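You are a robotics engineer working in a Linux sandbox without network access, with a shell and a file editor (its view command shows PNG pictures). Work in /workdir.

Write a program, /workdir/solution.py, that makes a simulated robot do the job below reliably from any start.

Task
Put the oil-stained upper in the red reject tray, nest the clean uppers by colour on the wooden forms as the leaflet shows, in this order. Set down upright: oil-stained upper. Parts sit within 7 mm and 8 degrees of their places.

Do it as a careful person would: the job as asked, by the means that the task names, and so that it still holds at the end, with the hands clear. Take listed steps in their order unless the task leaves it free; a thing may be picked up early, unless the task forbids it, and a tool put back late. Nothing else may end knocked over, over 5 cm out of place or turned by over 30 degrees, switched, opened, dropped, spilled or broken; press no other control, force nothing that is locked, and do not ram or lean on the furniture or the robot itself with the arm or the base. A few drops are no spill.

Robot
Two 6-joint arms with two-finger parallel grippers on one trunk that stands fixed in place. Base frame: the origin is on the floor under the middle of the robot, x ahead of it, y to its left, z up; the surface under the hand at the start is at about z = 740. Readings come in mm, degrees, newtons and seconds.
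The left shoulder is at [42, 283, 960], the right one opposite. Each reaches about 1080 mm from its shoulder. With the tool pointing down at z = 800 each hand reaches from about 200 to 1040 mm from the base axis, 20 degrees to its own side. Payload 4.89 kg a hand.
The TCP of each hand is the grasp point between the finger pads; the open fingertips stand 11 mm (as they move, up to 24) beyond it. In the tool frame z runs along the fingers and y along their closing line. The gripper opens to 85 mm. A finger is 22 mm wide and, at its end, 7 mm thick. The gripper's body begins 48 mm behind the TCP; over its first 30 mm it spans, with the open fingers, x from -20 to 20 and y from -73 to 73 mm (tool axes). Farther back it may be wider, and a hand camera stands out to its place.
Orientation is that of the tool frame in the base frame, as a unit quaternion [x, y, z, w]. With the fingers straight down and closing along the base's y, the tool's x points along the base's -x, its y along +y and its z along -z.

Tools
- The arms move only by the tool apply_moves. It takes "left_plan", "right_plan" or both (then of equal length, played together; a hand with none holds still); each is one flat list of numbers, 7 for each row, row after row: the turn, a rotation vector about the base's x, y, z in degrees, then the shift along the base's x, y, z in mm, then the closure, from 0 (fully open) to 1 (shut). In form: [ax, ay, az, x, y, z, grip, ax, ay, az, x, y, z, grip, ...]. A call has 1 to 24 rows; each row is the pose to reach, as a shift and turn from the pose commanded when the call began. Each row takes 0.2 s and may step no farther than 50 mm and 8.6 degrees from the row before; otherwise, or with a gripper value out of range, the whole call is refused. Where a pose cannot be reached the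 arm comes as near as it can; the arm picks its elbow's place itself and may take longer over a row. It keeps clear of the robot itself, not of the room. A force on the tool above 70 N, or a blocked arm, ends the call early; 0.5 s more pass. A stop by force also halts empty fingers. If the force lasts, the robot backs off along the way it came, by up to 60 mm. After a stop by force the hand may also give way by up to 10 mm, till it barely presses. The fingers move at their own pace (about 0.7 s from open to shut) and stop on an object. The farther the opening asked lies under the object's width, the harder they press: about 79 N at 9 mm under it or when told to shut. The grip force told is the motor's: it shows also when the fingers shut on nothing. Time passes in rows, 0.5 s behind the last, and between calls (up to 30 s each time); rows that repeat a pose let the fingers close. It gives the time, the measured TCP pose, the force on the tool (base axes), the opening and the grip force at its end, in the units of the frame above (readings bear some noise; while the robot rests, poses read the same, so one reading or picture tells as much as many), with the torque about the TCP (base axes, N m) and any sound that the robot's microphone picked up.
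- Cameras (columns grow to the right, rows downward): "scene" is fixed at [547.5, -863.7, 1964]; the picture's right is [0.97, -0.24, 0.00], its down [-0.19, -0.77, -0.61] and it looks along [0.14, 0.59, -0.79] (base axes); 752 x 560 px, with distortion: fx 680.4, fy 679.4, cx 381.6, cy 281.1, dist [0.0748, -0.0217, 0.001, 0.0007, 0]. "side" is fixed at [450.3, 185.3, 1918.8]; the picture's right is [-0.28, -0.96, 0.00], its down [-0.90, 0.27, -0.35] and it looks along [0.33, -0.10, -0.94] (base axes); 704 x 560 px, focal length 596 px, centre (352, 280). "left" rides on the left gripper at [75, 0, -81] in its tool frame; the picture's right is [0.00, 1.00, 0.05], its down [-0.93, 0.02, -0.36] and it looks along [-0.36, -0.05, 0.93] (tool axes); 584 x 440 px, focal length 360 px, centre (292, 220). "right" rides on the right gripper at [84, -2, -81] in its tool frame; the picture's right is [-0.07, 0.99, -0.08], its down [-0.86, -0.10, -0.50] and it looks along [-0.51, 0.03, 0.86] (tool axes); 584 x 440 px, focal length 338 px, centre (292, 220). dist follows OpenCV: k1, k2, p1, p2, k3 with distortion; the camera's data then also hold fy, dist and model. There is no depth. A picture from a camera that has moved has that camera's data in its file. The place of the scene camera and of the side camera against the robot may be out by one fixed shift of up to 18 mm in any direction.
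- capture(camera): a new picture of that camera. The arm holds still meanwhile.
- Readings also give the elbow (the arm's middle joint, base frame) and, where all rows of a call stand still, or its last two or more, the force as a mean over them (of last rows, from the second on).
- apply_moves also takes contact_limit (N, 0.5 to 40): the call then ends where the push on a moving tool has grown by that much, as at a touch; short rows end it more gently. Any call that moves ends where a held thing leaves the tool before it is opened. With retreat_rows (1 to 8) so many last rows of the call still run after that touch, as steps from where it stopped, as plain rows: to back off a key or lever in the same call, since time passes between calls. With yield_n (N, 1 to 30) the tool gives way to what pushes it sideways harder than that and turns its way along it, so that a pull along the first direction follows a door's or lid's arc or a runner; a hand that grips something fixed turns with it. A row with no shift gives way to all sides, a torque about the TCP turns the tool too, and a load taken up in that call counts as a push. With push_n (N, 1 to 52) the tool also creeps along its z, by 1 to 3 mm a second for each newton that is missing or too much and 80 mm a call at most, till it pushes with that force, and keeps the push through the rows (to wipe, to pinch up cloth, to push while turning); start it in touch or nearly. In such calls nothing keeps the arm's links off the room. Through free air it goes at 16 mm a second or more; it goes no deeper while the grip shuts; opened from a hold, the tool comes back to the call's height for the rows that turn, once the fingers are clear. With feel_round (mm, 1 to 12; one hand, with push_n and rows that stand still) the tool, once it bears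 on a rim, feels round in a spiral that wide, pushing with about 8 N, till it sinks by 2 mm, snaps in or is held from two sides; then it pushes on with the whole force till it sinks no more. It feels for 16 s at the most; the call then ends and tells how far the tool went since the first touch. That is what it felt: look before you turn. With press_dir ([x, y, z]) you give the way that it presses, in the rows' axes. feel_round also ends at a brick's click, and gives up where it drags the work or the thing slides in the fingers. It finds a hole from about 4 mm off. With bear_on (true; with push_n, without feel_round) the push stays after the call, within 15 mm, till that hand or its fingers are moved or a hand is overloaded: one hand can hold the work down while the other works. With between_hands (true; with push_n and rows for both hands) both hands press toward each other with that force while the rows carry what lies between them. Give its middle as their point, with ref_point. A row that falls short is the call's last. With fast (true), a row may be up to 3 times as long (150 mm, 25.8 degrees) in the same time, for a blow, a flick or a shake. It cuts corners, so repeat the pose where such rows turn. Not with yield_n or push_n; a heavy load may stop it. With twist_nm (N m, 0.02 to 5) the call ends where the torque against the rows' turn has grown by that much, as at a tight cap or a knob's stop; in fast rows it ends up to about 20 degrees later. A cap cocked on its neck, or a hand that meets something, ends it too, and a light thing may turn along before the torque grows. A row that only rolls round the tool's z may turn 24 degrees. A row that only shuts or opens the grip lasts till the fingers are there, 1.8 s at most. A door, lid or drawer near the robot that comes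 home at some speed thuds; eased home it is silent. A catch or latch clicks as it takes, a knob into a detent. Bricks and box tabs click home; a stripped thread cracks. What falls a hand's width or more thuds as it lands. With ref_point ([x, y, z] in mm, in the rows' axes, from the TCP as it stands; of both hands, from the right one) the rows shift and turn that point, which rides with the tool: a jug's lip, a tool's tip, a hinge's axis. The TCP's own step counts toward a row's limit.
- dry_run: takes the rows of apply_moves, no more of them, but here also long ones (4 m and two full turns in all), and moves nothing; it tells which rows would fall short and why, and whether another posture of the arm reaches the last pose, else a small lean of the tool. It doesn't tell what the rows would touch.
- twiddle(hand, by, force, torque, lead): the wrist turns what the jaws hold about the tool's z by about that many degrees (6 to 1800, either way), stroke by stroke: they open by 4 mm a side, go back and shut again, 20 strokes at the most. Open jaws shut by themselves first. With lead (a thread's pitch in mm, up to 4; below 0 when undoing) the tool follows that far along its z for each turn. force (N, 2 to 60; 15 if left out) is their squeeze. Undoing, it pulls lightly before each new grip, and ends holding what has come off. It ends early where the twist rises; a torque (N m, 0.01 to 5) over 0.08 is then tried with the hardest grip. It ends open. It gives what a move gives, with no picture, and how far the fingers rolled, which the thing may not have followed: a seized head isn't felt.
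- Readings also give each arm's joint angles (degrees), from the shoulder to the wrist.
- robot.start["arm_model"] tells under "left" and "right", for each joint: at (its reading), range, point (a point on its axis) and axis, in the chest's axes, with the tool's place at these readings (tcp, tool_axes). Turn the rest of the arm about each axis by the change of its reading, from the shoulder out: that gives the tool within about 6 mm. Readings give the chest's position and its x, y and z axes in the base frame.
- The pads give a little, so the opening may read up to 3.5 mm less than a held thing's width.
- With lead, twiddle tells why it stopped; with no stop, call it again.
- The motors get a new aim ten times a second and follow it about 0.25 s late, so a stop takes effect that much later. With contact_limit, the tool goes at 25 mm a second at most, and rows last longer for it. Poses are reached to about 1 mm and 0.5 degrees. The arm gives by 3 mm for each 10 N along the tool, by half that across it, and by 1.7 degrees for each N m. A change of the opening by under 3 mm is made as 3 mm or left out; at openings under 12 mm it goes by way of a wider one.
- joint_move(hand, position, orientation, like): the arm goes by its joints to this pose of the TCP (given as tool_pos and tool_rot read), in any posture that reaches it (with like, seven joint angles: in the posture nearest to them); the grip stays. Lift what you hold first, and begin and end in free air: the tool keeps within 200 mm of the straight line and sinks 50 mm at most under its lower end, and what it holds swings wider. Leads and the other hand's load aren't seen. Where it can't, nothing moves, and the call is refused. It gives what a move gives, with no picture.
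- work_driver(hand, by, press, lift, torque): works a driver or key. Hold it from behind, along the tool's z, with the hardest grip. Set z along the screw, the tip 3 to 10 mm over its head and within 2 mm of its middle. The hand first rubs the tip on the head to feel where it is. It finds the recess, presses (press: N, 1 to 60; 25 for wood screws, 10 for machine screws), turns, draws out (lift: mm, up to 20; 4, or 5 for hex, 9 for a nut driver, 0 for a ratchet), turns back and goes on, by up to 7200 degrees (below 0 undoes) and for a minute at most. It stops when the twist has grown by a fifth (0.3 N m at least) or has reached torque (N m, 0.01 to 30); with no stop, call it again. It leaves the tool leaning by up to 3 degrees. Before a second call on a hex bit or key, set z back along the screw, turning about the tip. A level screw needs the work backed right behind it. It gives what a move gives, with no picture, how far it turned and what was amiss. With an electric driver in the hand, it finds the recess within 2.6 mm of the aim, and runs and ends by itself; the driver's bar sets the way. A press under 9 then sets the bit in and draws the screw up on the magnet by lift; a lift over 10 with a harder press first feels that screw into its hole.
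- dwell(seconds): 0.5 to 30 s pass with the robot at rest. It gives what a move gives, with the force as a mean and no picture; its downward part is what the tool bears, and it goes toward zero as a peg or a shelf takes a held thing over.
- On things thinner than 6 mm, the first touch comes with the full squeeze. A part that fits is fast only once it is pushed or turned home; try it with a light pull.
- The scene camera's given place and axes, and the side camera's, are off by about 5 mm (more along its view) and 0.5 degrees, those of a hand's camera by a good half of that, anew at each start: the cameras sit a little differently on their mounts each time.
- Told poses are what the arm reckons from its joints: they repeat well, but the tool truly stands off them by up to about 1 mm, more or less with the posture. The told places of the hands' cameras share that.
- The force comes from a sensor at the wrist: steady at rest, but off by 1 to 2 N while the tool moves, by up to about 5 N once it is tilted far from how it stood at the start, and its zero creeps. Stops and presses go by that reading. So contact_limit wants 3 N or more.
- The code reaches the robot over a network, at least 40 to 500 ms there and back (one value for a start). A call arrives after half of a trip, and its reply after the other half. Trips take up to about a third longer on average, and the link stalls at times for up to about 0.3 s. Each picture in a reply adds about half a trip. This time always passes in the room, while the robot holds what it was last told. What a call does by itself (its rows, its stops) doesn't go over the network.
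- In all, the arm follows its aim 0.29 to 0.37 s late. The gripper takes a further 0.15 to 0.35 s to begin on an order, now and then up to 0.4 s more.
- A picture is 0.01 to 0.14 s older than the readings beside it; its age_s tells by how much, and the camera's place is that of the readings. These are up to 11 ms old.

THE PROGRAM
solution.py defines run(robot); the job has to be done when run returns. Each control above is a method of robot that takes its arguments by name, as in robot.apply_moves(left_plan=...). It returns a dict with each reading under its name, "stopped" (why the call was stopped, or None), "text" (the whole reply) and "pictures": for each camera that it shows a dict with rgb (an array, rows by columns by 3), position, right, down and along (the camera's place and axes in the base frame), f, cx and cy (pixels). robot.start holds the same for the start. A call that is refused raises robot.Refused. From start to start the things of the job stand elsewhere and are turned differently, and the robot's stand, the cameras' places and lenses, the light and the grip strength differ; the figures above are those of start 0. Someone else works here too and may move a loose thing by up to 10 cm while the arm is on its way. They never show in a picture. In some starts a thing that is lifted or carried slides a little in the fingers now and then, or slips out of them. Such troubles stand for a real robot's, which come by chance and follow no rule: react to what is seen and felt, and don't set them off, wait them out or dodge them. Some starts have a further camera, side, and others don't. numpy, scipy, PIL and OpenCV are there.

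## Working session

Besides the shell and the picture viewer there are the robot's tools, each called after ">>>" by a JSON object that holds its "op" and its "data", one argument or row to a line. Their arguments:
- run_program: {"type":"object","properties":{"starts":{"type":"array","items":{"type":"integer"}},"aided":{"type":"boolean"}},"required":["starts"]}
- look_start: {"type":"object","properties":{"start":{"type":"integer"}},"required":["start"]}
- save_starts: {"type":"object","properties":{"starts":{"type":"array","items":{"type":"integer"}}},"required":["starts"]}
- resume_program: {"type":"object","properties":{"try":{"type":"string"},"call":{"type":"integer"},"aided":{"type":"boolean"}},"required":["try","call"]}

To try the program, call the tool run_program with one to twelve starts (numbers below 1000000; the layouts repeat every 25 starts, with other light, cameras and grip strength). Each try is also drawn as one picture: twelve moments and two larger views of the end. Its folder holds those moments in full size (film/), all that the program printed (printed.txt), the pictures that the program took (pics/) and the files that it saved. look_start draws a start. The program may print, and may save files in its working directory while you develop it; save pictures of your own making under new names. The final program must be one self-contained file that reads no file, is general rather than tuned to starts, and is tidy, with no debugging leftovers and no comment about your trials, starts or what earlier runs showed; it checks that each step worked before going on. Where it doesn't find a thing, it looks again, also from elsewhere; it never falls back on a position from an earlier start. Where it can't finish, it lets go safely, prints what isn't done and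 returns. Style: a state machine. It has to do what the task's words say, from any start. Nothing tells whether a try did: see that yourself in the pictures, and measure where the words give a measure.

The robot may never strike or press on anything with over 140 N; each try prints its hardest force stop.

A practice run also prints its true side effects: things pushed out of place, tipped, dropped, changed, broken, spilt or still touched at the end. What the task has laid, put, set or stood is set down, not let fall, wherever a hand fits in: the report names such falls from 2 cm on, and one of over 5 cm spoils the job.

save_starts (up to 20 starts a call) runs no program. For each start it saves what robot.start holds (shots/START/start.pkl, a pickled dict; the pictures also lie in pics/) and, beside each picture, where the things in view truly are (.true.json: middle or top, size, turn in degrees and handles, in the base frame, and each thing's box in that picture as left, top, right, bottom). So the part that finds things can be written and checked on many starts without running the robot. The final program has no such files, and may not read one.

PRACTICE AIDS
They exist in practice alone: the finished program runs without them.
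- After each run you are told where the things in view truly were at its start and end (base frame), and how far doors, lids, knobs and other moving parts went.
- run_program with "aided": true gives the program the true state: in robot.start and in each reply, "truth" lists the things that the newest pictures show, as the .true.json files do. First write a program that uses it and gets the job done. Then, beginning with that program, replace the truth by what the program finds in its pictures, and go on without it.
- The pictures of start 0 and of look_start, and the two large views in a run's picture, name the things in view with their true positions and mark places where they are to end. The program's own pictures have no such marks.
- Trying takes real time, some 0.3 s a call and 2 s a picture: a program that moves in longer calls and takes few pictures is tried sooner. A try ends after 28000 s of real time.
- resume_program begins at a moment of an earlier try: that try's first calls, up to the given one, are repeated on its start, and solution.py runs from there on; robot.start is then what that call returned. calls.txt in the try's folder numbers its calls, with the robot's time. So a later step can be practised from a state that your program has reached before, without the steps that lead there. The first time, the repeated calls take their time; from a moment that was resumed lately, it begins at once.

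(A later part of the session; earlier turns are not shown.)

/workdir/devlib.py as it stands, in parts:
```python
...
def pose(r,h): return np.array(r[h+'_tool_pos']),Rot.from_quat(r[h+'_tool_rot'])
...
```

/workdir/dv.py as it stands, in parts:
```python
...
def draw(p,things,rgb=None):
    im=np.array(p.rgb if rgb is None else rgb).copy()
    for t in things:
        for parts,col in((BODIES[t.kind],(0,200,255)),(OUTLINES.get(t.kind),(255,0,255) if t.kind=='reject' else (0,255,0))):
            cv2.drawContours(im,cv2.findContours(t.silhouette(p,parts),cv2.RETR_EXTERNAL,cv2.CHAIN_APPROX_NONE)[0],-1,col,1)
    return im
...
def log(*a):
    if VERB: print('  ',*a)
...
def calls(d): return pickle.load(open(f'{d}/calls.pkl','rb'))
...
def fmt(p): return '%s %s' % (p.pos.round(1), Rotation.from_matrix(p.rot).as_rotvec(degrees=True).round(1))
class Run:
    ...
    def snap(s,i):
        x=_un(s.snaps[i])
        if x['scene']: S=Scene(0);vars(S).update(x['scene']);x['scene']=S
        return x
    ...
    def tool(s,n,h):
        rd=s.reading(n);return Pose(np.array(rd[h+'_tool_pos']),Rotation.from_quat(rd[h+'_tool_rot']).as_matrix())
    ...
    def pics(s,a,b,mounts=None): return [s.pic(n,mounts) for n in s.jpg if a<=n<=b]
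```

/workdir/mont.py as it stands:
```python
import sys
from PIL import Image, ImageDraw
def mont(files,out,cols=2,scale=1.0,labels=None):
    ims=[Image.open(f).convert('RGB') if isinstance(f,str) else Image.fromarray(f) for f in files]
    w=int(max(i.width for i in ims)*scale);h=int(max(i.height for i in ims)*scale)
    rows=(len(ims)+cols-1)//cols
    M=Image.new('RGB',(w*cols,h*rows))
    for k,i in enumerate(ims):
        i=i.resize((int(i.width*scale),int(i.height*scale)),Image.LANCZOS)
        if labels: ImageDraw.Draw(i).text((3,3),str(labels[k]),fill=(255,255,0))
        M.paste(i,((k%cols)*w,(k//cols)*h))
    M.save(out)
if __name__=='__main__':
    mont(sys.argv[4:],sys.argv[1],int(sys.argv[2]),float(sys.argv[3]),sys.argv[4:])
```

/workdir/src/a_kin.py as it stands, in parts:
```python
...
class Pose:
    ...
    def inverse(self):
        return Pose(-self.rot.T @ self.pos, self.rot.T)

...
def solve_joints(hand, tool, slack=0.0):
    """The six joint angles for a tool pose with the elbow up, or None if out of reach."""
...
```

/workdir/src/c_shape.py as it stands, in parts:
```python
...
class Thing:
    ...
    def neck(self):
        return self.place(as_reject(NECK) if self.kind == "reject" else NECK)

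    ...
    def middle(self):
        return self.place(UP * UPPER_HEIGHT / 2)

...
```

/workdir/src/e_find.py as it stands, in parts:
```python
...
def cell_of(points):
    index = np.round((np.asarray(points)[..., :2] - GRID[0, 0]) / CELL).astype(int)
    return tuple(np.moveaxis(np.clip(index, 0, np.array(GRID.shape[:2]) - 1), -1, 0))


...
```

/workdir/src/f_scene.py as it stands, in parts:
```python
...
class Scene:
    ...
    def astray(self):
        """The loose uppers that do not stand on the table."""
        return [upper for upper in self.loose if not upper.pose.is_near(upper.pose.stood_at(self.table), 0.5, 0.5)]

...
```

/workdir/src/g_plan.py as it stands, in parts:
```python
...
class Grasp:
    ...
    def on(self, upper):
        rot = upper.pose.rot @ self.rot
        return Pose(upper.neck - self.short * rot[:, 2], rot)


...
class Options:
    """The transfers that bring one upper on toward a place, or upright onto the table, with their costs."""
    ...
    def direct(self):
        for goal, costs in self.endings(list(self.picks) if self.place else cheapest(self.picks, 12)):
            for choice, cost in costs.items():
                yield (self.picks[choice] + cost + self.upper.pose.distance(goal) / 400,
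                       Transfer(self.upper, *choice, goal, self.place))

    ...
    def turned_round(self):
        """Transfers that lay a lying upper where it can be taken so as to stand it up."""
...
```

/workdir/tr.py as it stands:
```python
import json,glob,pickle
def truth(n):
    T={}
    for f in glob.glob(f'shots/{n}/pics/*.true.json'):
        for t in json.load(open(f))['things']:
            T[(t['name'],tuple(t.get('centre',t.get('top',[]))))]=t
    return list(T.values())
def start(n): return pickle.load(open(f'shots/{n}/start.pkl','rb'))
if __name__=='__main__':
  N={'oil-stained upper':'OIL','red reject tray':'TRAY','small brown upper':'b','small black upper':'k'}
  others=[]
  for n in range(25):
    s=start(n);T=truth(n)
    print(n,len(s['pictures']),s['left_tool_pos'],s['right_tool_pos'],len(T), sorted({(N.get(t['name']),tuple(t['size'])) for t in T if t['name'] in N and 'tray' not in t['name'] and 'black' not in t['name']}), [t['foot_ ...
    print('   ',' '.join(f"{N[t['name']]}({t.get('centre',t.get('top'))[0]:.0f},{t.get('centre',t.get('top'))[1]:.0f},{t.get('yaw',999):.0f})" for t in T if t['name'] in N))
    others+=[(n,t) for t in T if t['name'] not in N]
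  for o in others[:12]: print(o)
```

>>> {"op": "run_program", "data": {
  "starts": [304,305,306,307,308,309],
  "aided": true
}}

```text
start 304: the program ran to its end; ended at 922 s after 452 calls; force stops 0; side effects: none; picture: runs/023_start304/film.png
truly, at the start (base frame, mm): oil-stained upper middle [541.0, 171.0, 784.0], turned 30.0 degrees; red reject tray top [756.0, -566.0, 736.0], turned 95.0 degrees; small brown upper middle [831.0, 260.0, 781.0], turned 169.0 degrees; small brown upper middle [592.0, 407.0, 781.0], turned 49.0 degrees; small brown upper middle [822.0, -397.0, 781.0], turned -16.0 degrees; small brown upper middle [796.0, 119.0, 781.0], turned 41.0 degrees; small brown upper middle [573.0, -93.0, 781.0], turned 138.0 degrees; small black upper middle [778.0, -254.0, 781.0], turned 0.0 degrees; small black upper middle [596.0, -402.0, 781.0], turned 159.0 degrees; small black upper middle [794.0, 427.0, 781.0], turned 15.0 degrees; small black upper middle [531.0, -283.0, 781.0], turned 31.0 degrees; red reject tray middle [756.0, -566.0, 747.0], turned -85.0 degrees; orange t-shirt middle [712.0, -791.0, 776.0], its own corners (two of the hem, then the upper outer ends) [[703.0, -698.0, 736.0], [731.0, -802.0, 734.0], [582.0, -712.0, 744.0], [771.0, -722.0, 733.0]], the middle of its top edge [681.0, -902.0, 736.0], 12% lying open
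truly, at the end (base frame, mm): oil-stained upper middle [753.0, -564.0, 788.0], turned 7.0 degrees; red reject tray top [756.0, -566.0, 736.0], turned 95.0 degrees; small brown upper middle [774.0, -30.0, 804.0], turned 1.0 degrees; small brown upper middle [772.0, -31.0, 827.0], turned -1.0 degrees; small brown upper middle [772.0, -31.0, 840.0], turned 0.0 degrees; small brown upper middle [773.0, -31.0, 816.0], turned 0.0 degrees; small brown upper middle [775.0, -29.0, 793.0], turned 2.0 degrees; small black upper middle [776.0, -145.0, 793.0], turned 0.0 degrees; small black upper middle [775.0, -146.0, 805.0], turned -1.0 degrees; small black upper middle [774.0, -146.0, 829.0], turned 0.0 degrees; small black upper middle [774.0, -146.0, 817.0], turned -2.0 degrees
truly, parts that move: light switch rocker turns from -7 (shut) to 7 (open) degrees: 7 at the start, 7 to 7 on the way, 7 at the end
An upper slipped out of the fingers.
The upper sits off its place.
An upper slipped out of the fingers.
An upper slipped out of the fingers.
The upper is not where it was.
An upper slipped out of the fingers.
An upper slipped out of the fingers.
An upper slipped out of the fingers.
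An upper slipped out of the fingers.
An upper slipped out of the fingers.
Done: the oil-stained upper stands in the reject tray and the clean uppers are nested by colour.

start 305: the program ran to its end; ended at 739 s after 358 calls; force stops 0; side effects: none; picture: runs/023_start305/film.png
truly, at the start (base frame, mm): oil-stained upper middle [831.0, 583.0, 798.0], turned 124.0 degrees; red reject tray top [731.0, -417.0, 751.0], turned 105.0 degrees; small brown upper middle [907.0, -109.0, 797.0], turned 12.0 degrees; small brown upper middle [525.0, 519.0, 797.0], turned 160.0 degrees; small brown upper middle [705.0, -118.0, 797.0], turned 26.0 degrees; small brown upper middle [978.0, -304.0, 797.0], turned 19.0 degrees; small brown upper middle [818.0, 276.0, 797.0], turned 26.0 degrees; small black upper middle [590.0, 172.0, 797.0], turned -144.0 degrees; small black upper middle [836.0, 443.0, 797.0], turned -176.0 degrees; small black upper middle [570.0, 359.0, 797.0], turned -3.0 degrees; small black upper middle [746.0, -265.0, 797.0], turned -179.0 degrees; red reject tray middle [731.0, -417.0, 762.0], turned -75.0 degrees
truly, at the end (base frame, mm): oil-stained upper middle [730.0, -419.0, 802.0], turned 15.0 degrees; red reject tray top [731.0, -417.0, 751.0], turned 105.0 degrees; small brown upper middle [905.0, -110.0, 797.0], turned 9.0 degrees; small brown upper middle [826.0, 130.0, 832.0], turned 6.0 degrees; small brown upper middle [827.0, 131.0, 820.0], turned 7.0 degrees; small brown upper middle [978.0, -304.0, 797.0], turned 19.0 degrees; small brown upper middle [828.0, 131.0, 808.0], turned 7.0 degrees; small black upper middle [839.0, 14.0, 808.0], turned 6.0 degrees; small black upper middle [838.0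, 15.0, 821.0], turned 7.0 degrees; small black upper middle [838.0, 14.0, 834.0], turned 6.0 degrees; small black upper middle [997.0, -33.0, 796.0], turned 22.0 degrees
An upper slipped out of the fingers.
The upper sits off its place.
An upper slipped out of the fingers.
An upper slipped out of the fingers.
An upper slipped out of the fingers.
An upper slipped out of the fingers.
No hand can get at the next upper.
No hand can get at the next upper.
No hand can get at the next upper.
No hand can get at the next upper.
Not done: 1 of the 4 clean black uppers are not nested on their form.
Not done: 2 of the 5 clean brown uppers are not nested on their form.

start 306: the program ran to its end; ended at 1679 s after 881 calls; force stops 0; side effects: none; picture: runs/023_start306/film.png
truly, at the start (base frame, mm): oil-stained upper middle [685.0, -273.0, 791.0], turned 29.0 degrees; red reject tray top [849.0, -441.0, 744.0], turned 99.0 degrees; small brown upper middle [670.0, 103.0, 792.0], turned -26.0 degrees; small brown upper middle [714.0, 565.0, 792.0], turned 146.0 degrees; small brown upper middle [952.0, -152.0, 792.0], turned -9.0 degrees; small brown upper middle [963.0, 214.0, 792.0], turned 13.0 degrees; small brown upper middle [892.0, 569.0, 792.0], turned -121.0 degrees; small black upper middle [632.0, -58.0, 792.0], turned 171.0 degrees; small black upper middle [968.0, 390.0, 792.0], turned 8.0 degrees; small black upper middle [678.0, 410.0, 792.0], turned -34.0 degrees; small black upper middle [944.0, -274.0, 792.0], turned -5.0 degrees
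truly, at the end (base frame, mm): oil-stained upper middle [848.0, -441.0, 794.0], turned 9.0 degrees; red reject tray top [849.0, -441.0, 744.0], turned 99.0 degrees; small brown upper middle [924.0, 100.0, 804.0], turned 2.0 degrees; small brown upper middle [922.0, 99.0, 828.0], turned 1.0 degrees; small brown upper middle [952.0, -152.0, 792.0], turned -9.0 degrees; small brown upper middle [923.0, 100.0, 816.0], turned 2.0 degrees; small brown upper middle [976.0, 113.0, 857.0], turned 26.0 degrees; small black upper middle [928.0, -21.0, 804.0], turned 3.0 degrees; small black upper middle [926.0, -22.0, 829.0], turned 1.0 degrees; small black upper middle [925.0, -23.0, 841.0], turned 0.0 degrees; small black upper middle [927.0, -22.0, 817.0], turned 2.0 degrees
truly, parts that move: light switch rocker turns from -7 (shut) to 7 (open) degrees: 7 at the start, 7 to 7 on the way, 7 at the end
An upper slipped out of the fingers.
The upper could not be brought to its place.
An upper slipped out of the fingers.
An upper slipped out of the fingers.
An upper slipped out of the fingers.
An upper slipped out of the fingers.
No hand can get at the next upper.
The upper sits off its place.
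An upper slipped out of the fingers.
An upper is nowhere to be seen.
An upper is nowhere to be seen.
An upper is nowhere to be seen.
An upper is nowhere to be seen.
An upper is nowhere to be seen.
An upper is nowhere to be seen.
The upper is not where it was.
An upper is nowhere to be seen.
An upper is nowhere to be seen.
An upper is nowhere to be seen.
An upper is nowhere to be seen.
An upper is nowhere to be seen.
An upper is nowhere to be seen.
An upper is nowhere to be seen.
Not done: 2 of the 5 clean brown uppers are not nested on their form.

start 307: the program ran to its end; ended at 568 s after 286 calls; force stops 0; side effects: none; picture: runs/023_start307/film.png
truly, at the start (base frame, mm): oil-stained upper middle [648.0, 227.0, 797.0], turned 92.0 degrees; red reject tray top [830.0, -675.0, 750.0], turned 71.0 degrees; small brown upper middle [712.0, 36.0, 797.0], turned -77.0 degrees; small brown upper middle [808.0, 152.0, 797.0], turned -12.0 degrees; small brown upper middle [887.0, -424.0, 797.0], turned -4.0 degrees; small brown upper middle [1001.0, 147.0, 797.0], turned -5.0 degrees; small brown upper middle [1115.0, 263.0, 797.0], turned -24.0 degrees; small black upper middle [702.0, -512.0, 797.0], turned 176.0 degrees; small black upper middle [636.0, -224.0, 797.0], turned 116.0 degrees; small black upper middle [901.0, 18.0, 797.0], turned 7.0 degrees; small black upper middle [885.0, -550.0, 797.0], turned -23.0 degrees
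truly, at the end (base frame, mm): oil-stained upper middle [830.0, -675.0, 801.0], turned 162.0 degrees; red reject tray top [830.0, -675.0, 750.0], turned 71.0 degrees; small brown upper middle [893.0, -128.0, 808.0], turned -8.0 degrees; small brown upper middle [808.0, 152.0, 797.0], turned -12.0 degrees; small brown upper middle [654.0, -323.0, 797.0], turned 45.0 degrees; small brown upper middle [1001.0, 147.0, 797.0], turned -5.0 degrees; small brown upper middle [1115.0, 263.0, 797.0], turned -24.0 degrees; small black upper middle [701.0, -514.0, 797.0], turned 175.0 degrees; small black upper middle [734.0, -476.0, 784.0], turned -80.0 degrees; small black upper middle [577.0, -668.0, 768.0], turned -109.0 degrees; small black upper middle [874.0, -250.0, 808.0], turned -9.0 degrees
An upper slipped out of the fingers.
An upper slipped out of the fingers.
An upper slipped out of the fingers.
No hand can get at the next upper.
No hand can get at the next upper.
No hand can get at the next upper.
No hand can get at the next upper.
No hand can get at the next upper.
No hand can get at the next upper.
No hand can get at the next upper.
Not done: 3 of the 4 clean black uppers are not nested on their form.
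Not done: 4 of the 5 clean brown uppers are not nested on their form.

start 308: the program ran to its end; ended at 896 s after 388 calls; force stops 0; side effects: none; picture: runs/023_start308/film.png
truly, at the start (base frame, mm): oil-stained upper middle [877.0, -48.0, 780.0], turned -168.0 degrees; red reject tray top [796.0, -352.0, 735.0], turned 91.0 degrees; small brown upper middle [638.0, 373.0, 779.0], turned -110.0 degrees; small brown upper middle [929.0, -166.0, 779.0], turned 24.0 degrees; small brown upper middle [591.0, 179.0, 779.0], turned 21.0 degrees; small brown upper middle [907.0, 453.0, 779.0], turned 19.0 degrees; small brown upper middle [846.0, 303.0, 779.0], turned 169.0 degrees; small black upper middle [707.0, -51.0, 779.0], turned 123.0 degrees; small black upper middle [1005.0, 649.0, 779.0], turned 115.0 degrees; small black upper middle [656.0, -204.0, 779.0], turned 19.0 degrees; small black upper middle [746.0, 655.0, 779.0], turned 178.0 degrees
truly, at the end (base frame, mm): oil-stained upper middle [795.0, -354.0, 784.0], turned -178.0 degrees; red reject tray top [797.0, -352.0, 735.0], turned 91.0 degrees; small brown upper middle [638.0, 373.0, 779.0], turned -110.0 degrees; small brown upper middle [929.0, -166.0, 779.0], turned 24.0 degrees; small brown upper middle [829.0, 188.0, 791.0], turned 3.0 degrees; small brown upper middle [907.0, 453.0, 779.0], turned 19.0 degrees; small brown upper middle [462.0, 59.0, 779.0], turned -179.0 degrees; small black upper middle [589.0, 157.0, 759.0], turned 35.0 degrees; small black upper middle [1005.0, 649.0, 779.0], turned 115.0 degrees; small black upper middle [833.0, 78.0, 791.0], turned 15.0 degrees; small black upper middle [746.0, 655.0, 779.0], turned 178.0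 degrees
truly, parts that move: light switch rocker turns from -7 (shut) to 7 (open) degrees: 7 at the start, 7 to 7 on the way, 7 at the end
An upper slipped out of the fingers.
An upper slipped out of the fingers.
An upper slipped out of the fingers.
The upper is not seen where it was set down.
The fingers did not get the upper.
The fingers did not get the upper.
The fingers did not get the upper.
The fingers did not get the upper.
The fingers did not get the upper.
The fingers did not get the upper.
The fingers did not get the upper.
The fingers did not get the upper.
The fingers did not get the upper.
The fingers did not get the upper.
The upper is not where it was.
The fingers did not get the upper.
The fingers did not get the upper.
Not done: 3 of the 4 clean black uppers are not nested on their form.
Not done: 4 of the 5 clean brown uppers are not nested on their form.

start 309: the program ran to its end; ended at 1099 s after 542 calls; force stops 0; side effects: none; picture: runs/023_start309/film.png
truly, at the start (base frame, mm): oil-stained upper middle [560.0, -274.0, 782.0], turned -32.0 degrees; red reject tray top [706.0, -459.0, 735.0], turned 99.0 degrees; small brown upper middle [550.0, 144.0, 781.0], turned 20.0 degrees; small brown upper middle [908.0, -288.0, 781.0], turned -4.0 degrees; small brown upper middle [820.0, -153.0, 781.0], turned -134.0 degrees; small brown upper middle [981.0, 383.0, 781.0], turned 1.0 degrees; small brown upper middle [974.0, 508.0, 781.0], turned 11.0 degrees; small black upper middle [540.0, 561.0, 781.0], turned -168.0 degrees; small black upper middle [746.0, 210.0, 781.0], turned -16.0 degrees; small black upper middle [556.0, 335.0, 781.0], turned 95.0 degrees; small black upper middle [493.0, -12.0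, 781.0], turned -48.0 degrees; red reject tray middle [706.0, -459.0, 746.0], turned -81.0 degrees; orange t-shirt middle [703.0, -664.0, 775.0], its own corners (two of the hem, then the upper outer ends) [[696.0, -570.0, 735.0], [722.0, -675.0, 733.0], [575.0, -583.0, 743.0], [764.0, -596.0, 732.0]], the middle of its top edge [671.0, -775.0, 735.0], 12% lying open
truly, at the end (base frame, mm): oil-stained upper middle [706.0, -459.0, 785.0], turned 9.0 degrees; red reject tray top [706.0, -459.0, 735.0], turned 99.0 degrees; small brown upper middle [777.0, 95.0, 804.0], turned -4.0 degrees; small brown upper middle [776.0, 95.0, 816.0], turned -3.0 degrees; small brown upper middle [779.0, 95.0, 792.0], turned -3.0 degrees; small brown upper middle [915.0, 4.0, 759.0], turned 40.0 degrees; small brown upper middle [776.0, 96.0, 828.0], turned -1.0 degrees; small black upper middle [771.0, -26.0, 828.0], turned -7.0 degrees; small black upper middle [772.0, -24.0, 816.0], turned -3.0 degrees; small black upper middle [773.0, -23.0, 804.0], turned -2.0 degrees; small black upper middle [774.0, -23.0, 792.0], turned -1.0 degrees
truly, parts that move: light switch rocker turns from -7 (shut) to 7 (open) degrees: 7 at the start, 7 to 7 on the way, 7 at the end
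An upper slipped out of the fingers.
An upper slipped out of the fingers.
An upper slipped out of the fingers.
An upper slipped out of the fingers.
An upper slipped out of the fingers.
The upper is not where it was.
An upper slipped out of the fingers.
An upper slipped out of the fingers.
No hand can get at the next upper.
An upper slipped out of the fingers.
An upper slipped out of the fingers.
An upper slipped out of the fingers.
No hand can get at the next upper.
No hand can get at the next upper.
No hand can get at the next upper.
No hand can get at the next upper.
Not done: 1 of the 5 clean brown uppers are not nested on their form.
```

```bash
cd /workdir && cat > lg.sh <<'E'
#!/bin/bash
# compact log: lg.sh RUNDIR [tail]
grep -v -E '^(cand|brown \[|black \[|score|board)|^   (loose|stains|tray M|likely|strongest|costs \[\])|choose$|grasp$|carry$|set_down$|approach$' runs/$1/log.txt | awk '!/fallen/ || ($0 ~ /share=0\.[4-9]/ && $0 !~ /True/)' | sed -E 's/Match\(share=([01]\.[0-9]{1,2})[0-9]*, points=([0-9]+)\)/\1\/\2/; s/ +/ /g' | tail -${2:-40}
E
chmod +x lg.sh; ./lg.sh 023_start308 200 | sed -n '18,62p'; cat > w.py <<'E'
from dv import *
ims=[]
for s in (305,307,308,309,306):
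    R=Run(s);i=max(i for i,x in enumerate(R.snaps) if x['state']=='search_nearby') if s!=306 else min(i for i,x in enumerate(R.snaps) if x['state']=='search_everywhere')-1
    x=R.snap(i);S=x['scene'];P=R.pics(R.snaps[i-1]['n']+1,x['n'])
    print(s,i,x['n'],[(u.kind,u.middle.round(),round(u.pose.yaw),round(u.pose.tilt)) for u in S.astray()],[(t['name'][6:11],t['centre'],t['yaw'],t['tilt']) for t in P[0].truth if t.get('tilt',0)>10])
    ims+=[draw(p,S.astray())[30:330,92:492] for p in (P+P)[:4]]
mont(ims,'/tmp/a.png',4,1)
E
python w.py
```

```text
 INJECT over brown 125
 SETBACK An upper slipped out of the fingers [830. 329. 904.]
 139.2 #56 search_nearby
 fallen black 0.84/471 6982 [793. 323. 815.] 115 49 False
 fallen black 0.83/469 6982 [793. 323. 815.] 115 49 False
 fallen black 0.83/471 6983 [793. 323. 815.] 115 49 False
 costs [0.8]
 plan black [829. 322. 783.] 115 49 left 180 (0, 0) -> None [606. 540. 731.] 0
 sighted 0.89/104 [ 1.1 -0.8 0. ] 3.1
 sighted 0.88/111 [ 2.6 -0.9 1. ] -0.7
 width 49.3 41.5
 touch [0.4 0.5 0.7] [1.0, -1.0, 1.0] 49.3
 189.5 #75 verify
 seen 0.96/255 [-0.6 0.4 -0.1] [ 0.4 -0.4 -0.1]
 199.7 #79 search_nearby
 costs [ 3.1 14. 2.5 2.9]
 plan black [ 656. -205. 731.] 19 0 left 180 (0, 0) -> black [835. 74. 742.] 4
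 sighted 0.97/128 [1. 0.3 0. ] 0.3
 sighted 0.94/111 [ 0.2 -0.1 0. ] 0.0
 width 48.8 41.0
 touch [ 0.5 0.2 -0.4] [-0.3, 0.0, 0.9] 48.8
 249.2 #98 verify
 seen 0.65/100 [-1.7 2. -0.8] [0.7 0.6 2.4]
 misfit 0.33
 costs [3. 3. 2.9 3.7 2.6]
 plan brown [845. 304. 731.] 170 0 left -165 (0, 0) -> brown [828. 188. 742.] 4
 sighted 0.98/137 [ 0.6 -0.4 0. ] 0.3
 sighted 0.96/129 [-0. -0.3 0. ] -0.1
 width 50.4 56.2
 INJECT over brown 125
 SETBACK An upper slipped out of the fingers [643. 177. 904.]
 289.3 #113 search_nearby
 fallen brown 0.89/334 3073 [627. 6. 758.] -35 109 False
 fallen brown 0.89/333 3074 [627. 6. 758.] -35 109 False
 top black 0.90/139 0.37
 costs [22.2]
 plan brown [653. 43. 774.] -35 109 left 90 (-80, 9) -> None [462. 60. 731.] 180
 sighted 0.85/103 [-0.9 0.3 1. ] 0.5
 sighted 0.71/69 [0.6 1.4 4.1] -0.9
 width 56.3 71.2
 touch [-0.2 0.2 2.5] [2.6, 1.3, 2.5] 56.3
 338.8 #133 verify
 seen 0.94/218 [-0.7 1.2 -0.1] [ 0.3 -0.1 0.1]
 349.1 #137 search_nearby
 top black 0.93/129 0.12
305 44 357 [('black', array([996., -34., 798.]), 22, 111)] [('black', [997.0, -33.0, 796.0], 22.0, 111)]
307 38 272 [('black', array([ 733., -476.,  784.]), -80, 104), ('black', array([ 577., -667.,  767.]), -109, 118)] [('black', [734.0, -476.0, 784.0], -80.0, 104), ('black', [577.0, -668.0, 768.0], -109.0, 118)]
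308 48 379 [('black', array([834.,  66., 785.]), -8, 14)] [('black', [589.0, 157.0, 759.0], 35.0, 109)]
309 70 541 [('brown', array([915.,   3., 758.]), 41, 120)] [('brown', [915.0, 4.0, 759.0], 40.0, 120)]
306 50 400 [] [('brown', [976.0, 113.0, 857.0], 26.0, 42)]
```

View /tmp/a.png

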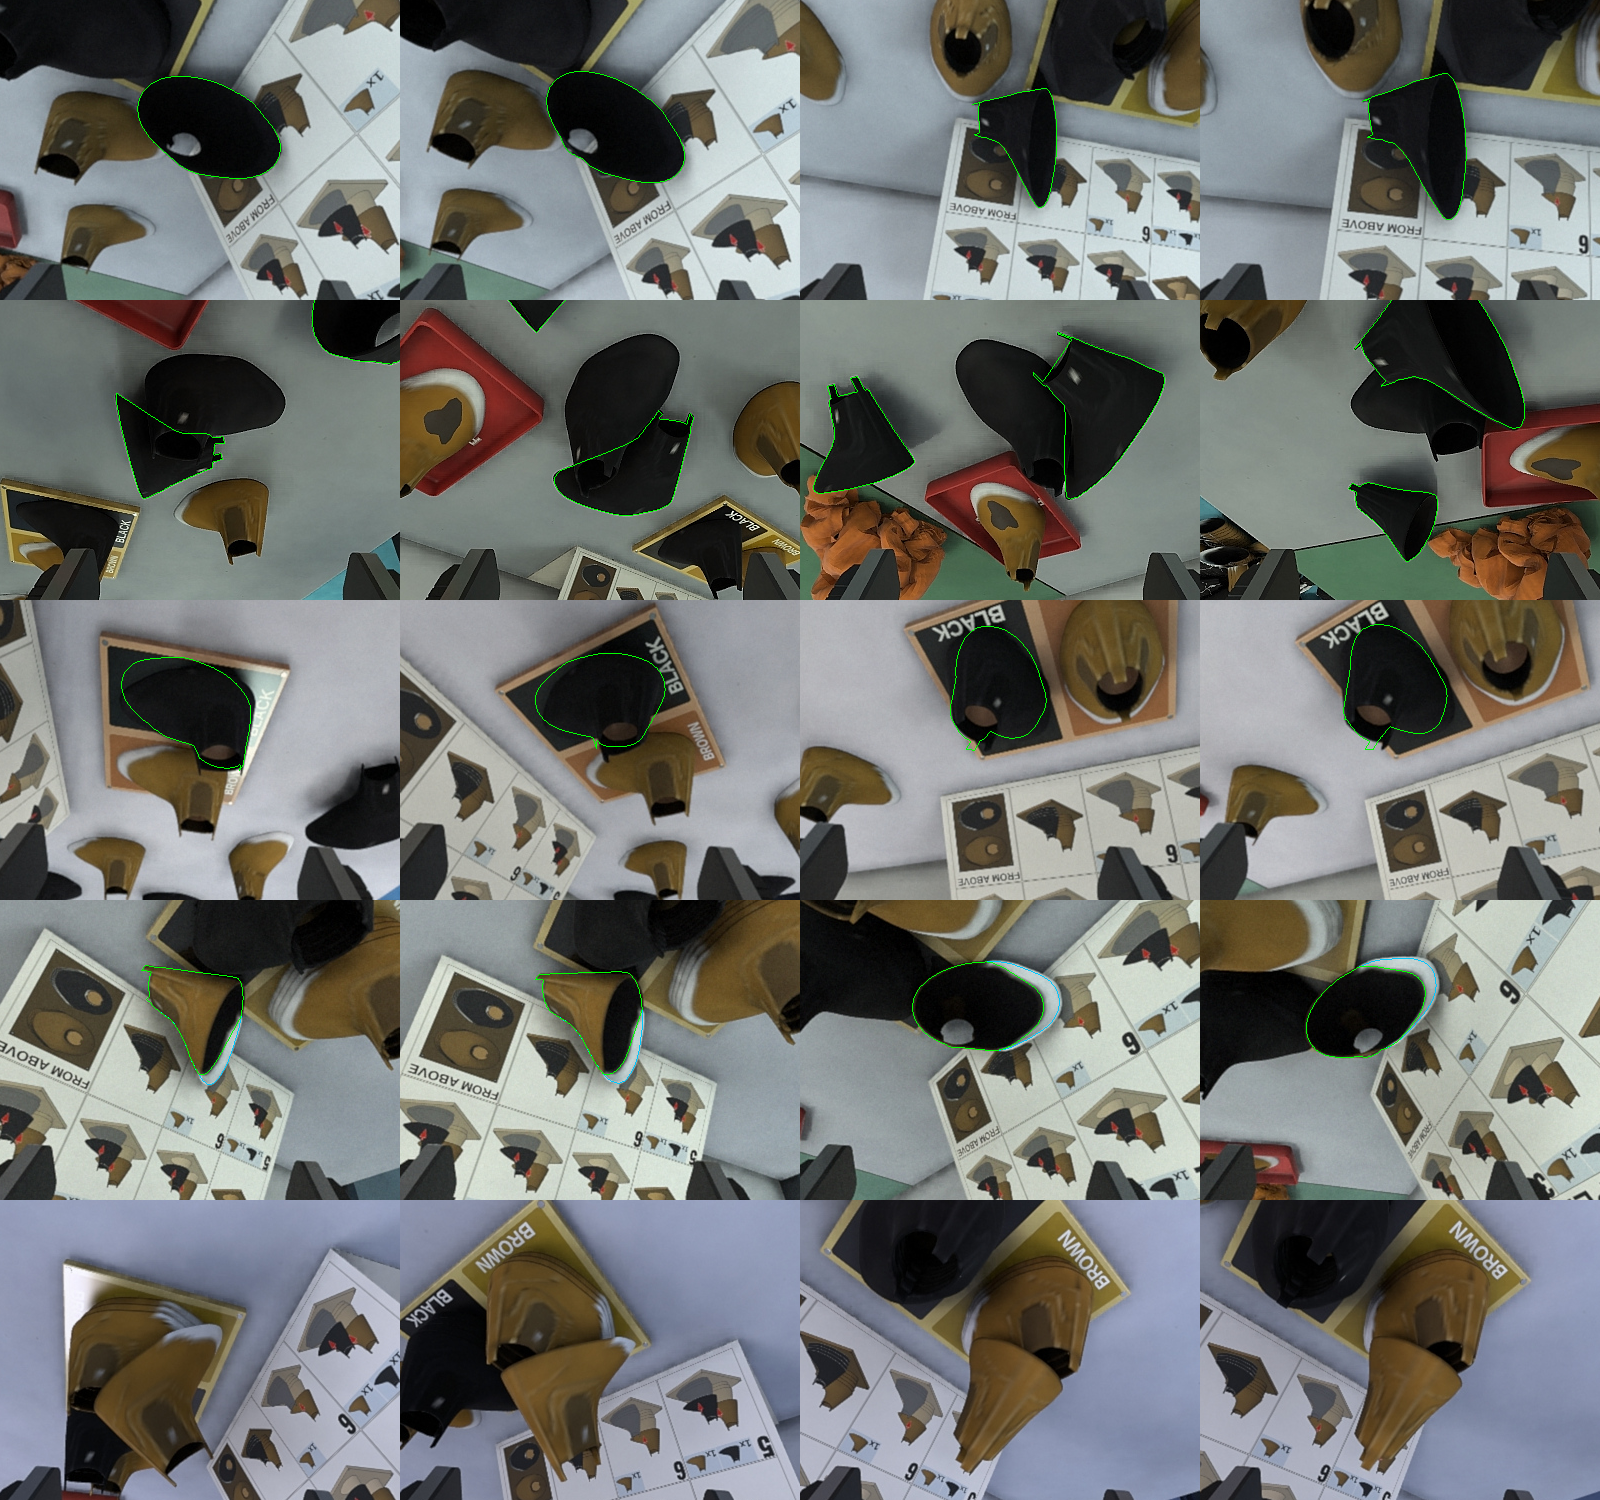

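```bash
cd /workdir && ./lg.sh 023_start308 300 | sed -n '63,112p' | grep -v -E 'sighted|width|costs|touch'; echo; ./lg.sh 023_start306 500 | grep -B8 -A3 "could not be brought"; cat > w.py <<'E'
from dv import *
R=Run(307);S=R.snap(38)['scene'];u=S.astray()[1];o=Options(S,u,None);print(len(o.picks),u.pose.rot[2],u.neck[2]-S.table,S.edge_distance[cell_of(u.middle)])
for (h,g),c in sorted(o.picks.items(),key=lambda x:x[1])[:5]:print(h,g.short,g.rot[:,2],g.on(u).rot[:,2],c)
print(len(list(o.direct())),len(list(o.turned_round())))
for d in sorted(glob.glob('runs/023*')):
    R=Run(d);seen=set()
    for i in range(len(R.snaps)):
        S=R.snap(i)['scene']
        for u in S.astray():
            k=tuple((u.middle/15).round())
            if u.pose.tilt>20 and k not in seen: seen.add(k);print(d[-3:],i,u.kind,round(u.pose.tilt),'up az',round(np.degrees(np.arctan2(u.pose.rot[2,1],u.pose.rot[2,0]))),'neck h',round(u.neck[2]-S.table))
E
python w.py
```

```text
 plan brown [591. 179. 731.] 21 0 left 0 (0, 0) -> brown [828. 188. 742.] 4
 393.1 #155 verify
 seen 0.92/80 [ 0.8 -0.3 0. ] [ 0.5 0.3 -0.5]
 misfit 0.19
 plan black [605. 540. 731.] 0 0 left 180 (0, 0) -> black [832. 74. 754.] 4
 INJECT over black 125
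 SETBACK An upper slipped out of the fingers [775. 84. 904.]
 436.7 #171 search_nearby
 fallen black 0.63/74 4776 [838. 78. 783.] 16 8 False
 fallen black 0.8/70 4674 [840. 70. 785.] -11 4 False
 top brown 0.94/129 0.24
 plan black [843. 72. 737.] -11 4 right 180 (-15, 0) -> black [832. 74. 754.] 4
 499.6 #192 verify
 seen 0.67/106 [ 0.8 3.3 -11.2] [ 0.4 -2.2 10.3]
 SETBACK The upper is not seen where it was set down [834. 74. 802.]
 508.8 #196 search_nearby
 fallen black 0.62/106 4972 [833. 64. 784.] -13 16 False
 fallen black 0.49/128 4568 [805. 62. 782.] 159 25 False
 top brown 0.90/165 0.15
 plan black [832. 77. 738.] -13 16 right 180 (-15, 0) -> black [832. 74. 754.] 4
 SETBACK The fingers did not get the upper [833. 64. 784.]
 536.4 #210 search_nearby
 top brown 0.92/180 0.11
 plan black [832. 77. 738.] -13 16 right 180 (-15, 0) -> black [832. 74. 754.] 4
 SETBACK The fingers did not get the upper [833. 64. 784.]
 566.2 #225 search_nearby
 top brown 0.92/178 0.11
 plan black [832. 77. 738.] -13 16 right 180 (-15, 0) -> black [832. 74. 754.] 4

 111.2 #55 search_nearby
 fallen black 0.94/366 5055 [567. -24. 763.] -22 118 False
 fallen black 0.93/365 5054 [567. -24. 763.] -22 118 False
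 costs [26.2]
 plan black [592. 13. 787.] -22 118 left -75 (60, 15) -> None [ 654. -228. 743.] 45
 sighted 0.90/123 [ 0.6 0.2 -0. ] -0.0
 sighted 0.95/133 [0.2 0.1 0. ] -0.1
 width 52.0 25.9
 SETBACK The upper could not be brought to its place [ 654. -228. 743.]
 touch [ 0.2 -0.3 -0.5] [0.6, 2.4, 0.0] 52.0
 152.0 #76 verify
 seen 0.83/254 [-28.9 -20.2 -14.9] [-12.1 14.3 13.9]
6 [-0.34  0.81 -0.48] 20.924392572963825 84.8528137423857
right 9 [ 0.24 -0.91  0.34] [ 0.19  0.04 -0.98] 15.971003144193586
right 9 [ 0.47 -0.81  0.34] [ 0.07 -0.17 -0.98] 16.521339812237866
right 9 [ 0.21 -0.79  0.57] [-0.05  0.16 -0.99] 17.92272993104661
right 9 [ 0.41 -0.71  0.57] [-0.15 -0.03 -0.99] 18.473496460252644
right 9 [ 0.24 -0.91  0.34] [ 0.19  0.04 -0.98] 19.61227173136841
0 0
304 14 brown 107 up az -86 neck h 19
304 44 brown 109 up az 92 neck h 19
304 46 brown 109 up az 91 neck h 19
304 48 brown 108 up az 91 neck h 19
305 22 brown 41 up az 160 neck h 143
305 30 black 111 up az 60 neck h 21
306 4 black 118 up az 113 neck h 21
306 7 black 109 up az 92 neck h 20
306 12 black 109 up az 91 neck h 20
306 24 black 108 up az -84 neck h 20
307 4 black 104 up az 73 neck h 20
307 14 black 119 up az 113 neck h 21
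307 22 black 118 up az 113 neck h 21
307 34 black 118 up az 113 neck h 21
308 4 black 49 up az -127 neck h 116
308 12 brown 109 up az 91 neck h 19
309 2 reject 35 up az 178 neck h 125
309 16 brown 39 up az 158 neck h 132
309 32 black 107 up az -85 neck h 20
309 48 black 119 up az 112 neck h 19
309 58 brown 120 up az 98 neck h 16
309 62 brown 118 up az 98 neck h 20
```

```bash
cd /workdir && cat > w.py <<'E'
from dv import *
R=Run(306)
for n in range(68,76):
    name,kw,r=R.calls[n]
    if name=='apply_moves':
        rows=np.reshape(kw['left_plan'],(-1,7));b=R.tool(n-1,'left');w=Pose(b.pos+rows[-1,3:6],Rotation.from_rotvec(rows[-1,:3],degrees=True).as_matrix()@b.rot);t=R.tool(n,'left')
        print(n,len(rows),fmt(w.inverse()@t),r['left_joint angles'],solve_joints('left',w),r['left_grip_width'],r['left_finger_force'],r['stopped'])
E
python w.py
```

```text
69 3 [ 1.5  0.3 -1.8] [-0.4  0.  -0.2] [50.0, 54.7, 0.0, 75.0, 95.6, 141.4, -57.0] [ 49.9   54.98  74.82  95.34 141.27 -56.98] 54.0 41.0 None
70 3 [ 1.7 -0.6 -1.6] [-0.1  0.3 -0.3] [50.1, 54.6, 0.0, 75.1, 95.5, 141.7, -56.6] [ 49.99  54.74  75.01  95.65 141.45 -57.01] 52.0 25.9 None
71 1 [-3.9 -0.1  3.4] [ 0.4 -0.6  0.9] [49.9, 53.3, 0.0, 75.0, 94.2, 141.1, -57.6] [ 50.1   53.01  74.98  93.7  141.68 -56.48] 52.0 26.3 None
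72 1 [ 0.2 -0.2 -0.2] [0. 0. 0.] [49.9, 51.7, 0.0, 74.9, 92.5, 141.1, -57.6] [ 49.89  51.75  74.9   92.56 141.03 -57.69] 52.0 25.5 None
73 1 [ 0.4  0.2 -0.1] [-0.1  0.2 -0.1] [50.1, 53.1, 0.0, 74.9, 93.5, 141.9, -56.2] [ 50.1   53.01  74.98  93.7  141.68 -56.48] 52.0 26.2 None
74 22 [ 17.   -1.9 -10.4] [-0.   0.3 -0.3] [50.1, 54.7, 0.0, 75.0, 95.3, 141.9, -56.2] [ 50.1   56.45  74.91  97.07 141.68 -56.48] 52.0 25.6 stopped in row 12 (left hand): the force on the tool changed by as much as was asked; the commanded pose now lies on the row's line, as far along as the tool got
75 3 [0.2 0.  0.1] [ 0.  -0.5  0.4] [50.1, 54.6, 0.0, 75.0, 95.5, 141.6, -56.7] [ 50.16  54.78  74.82  95.   141.93 -55.92] 85.2 0.2 None
```

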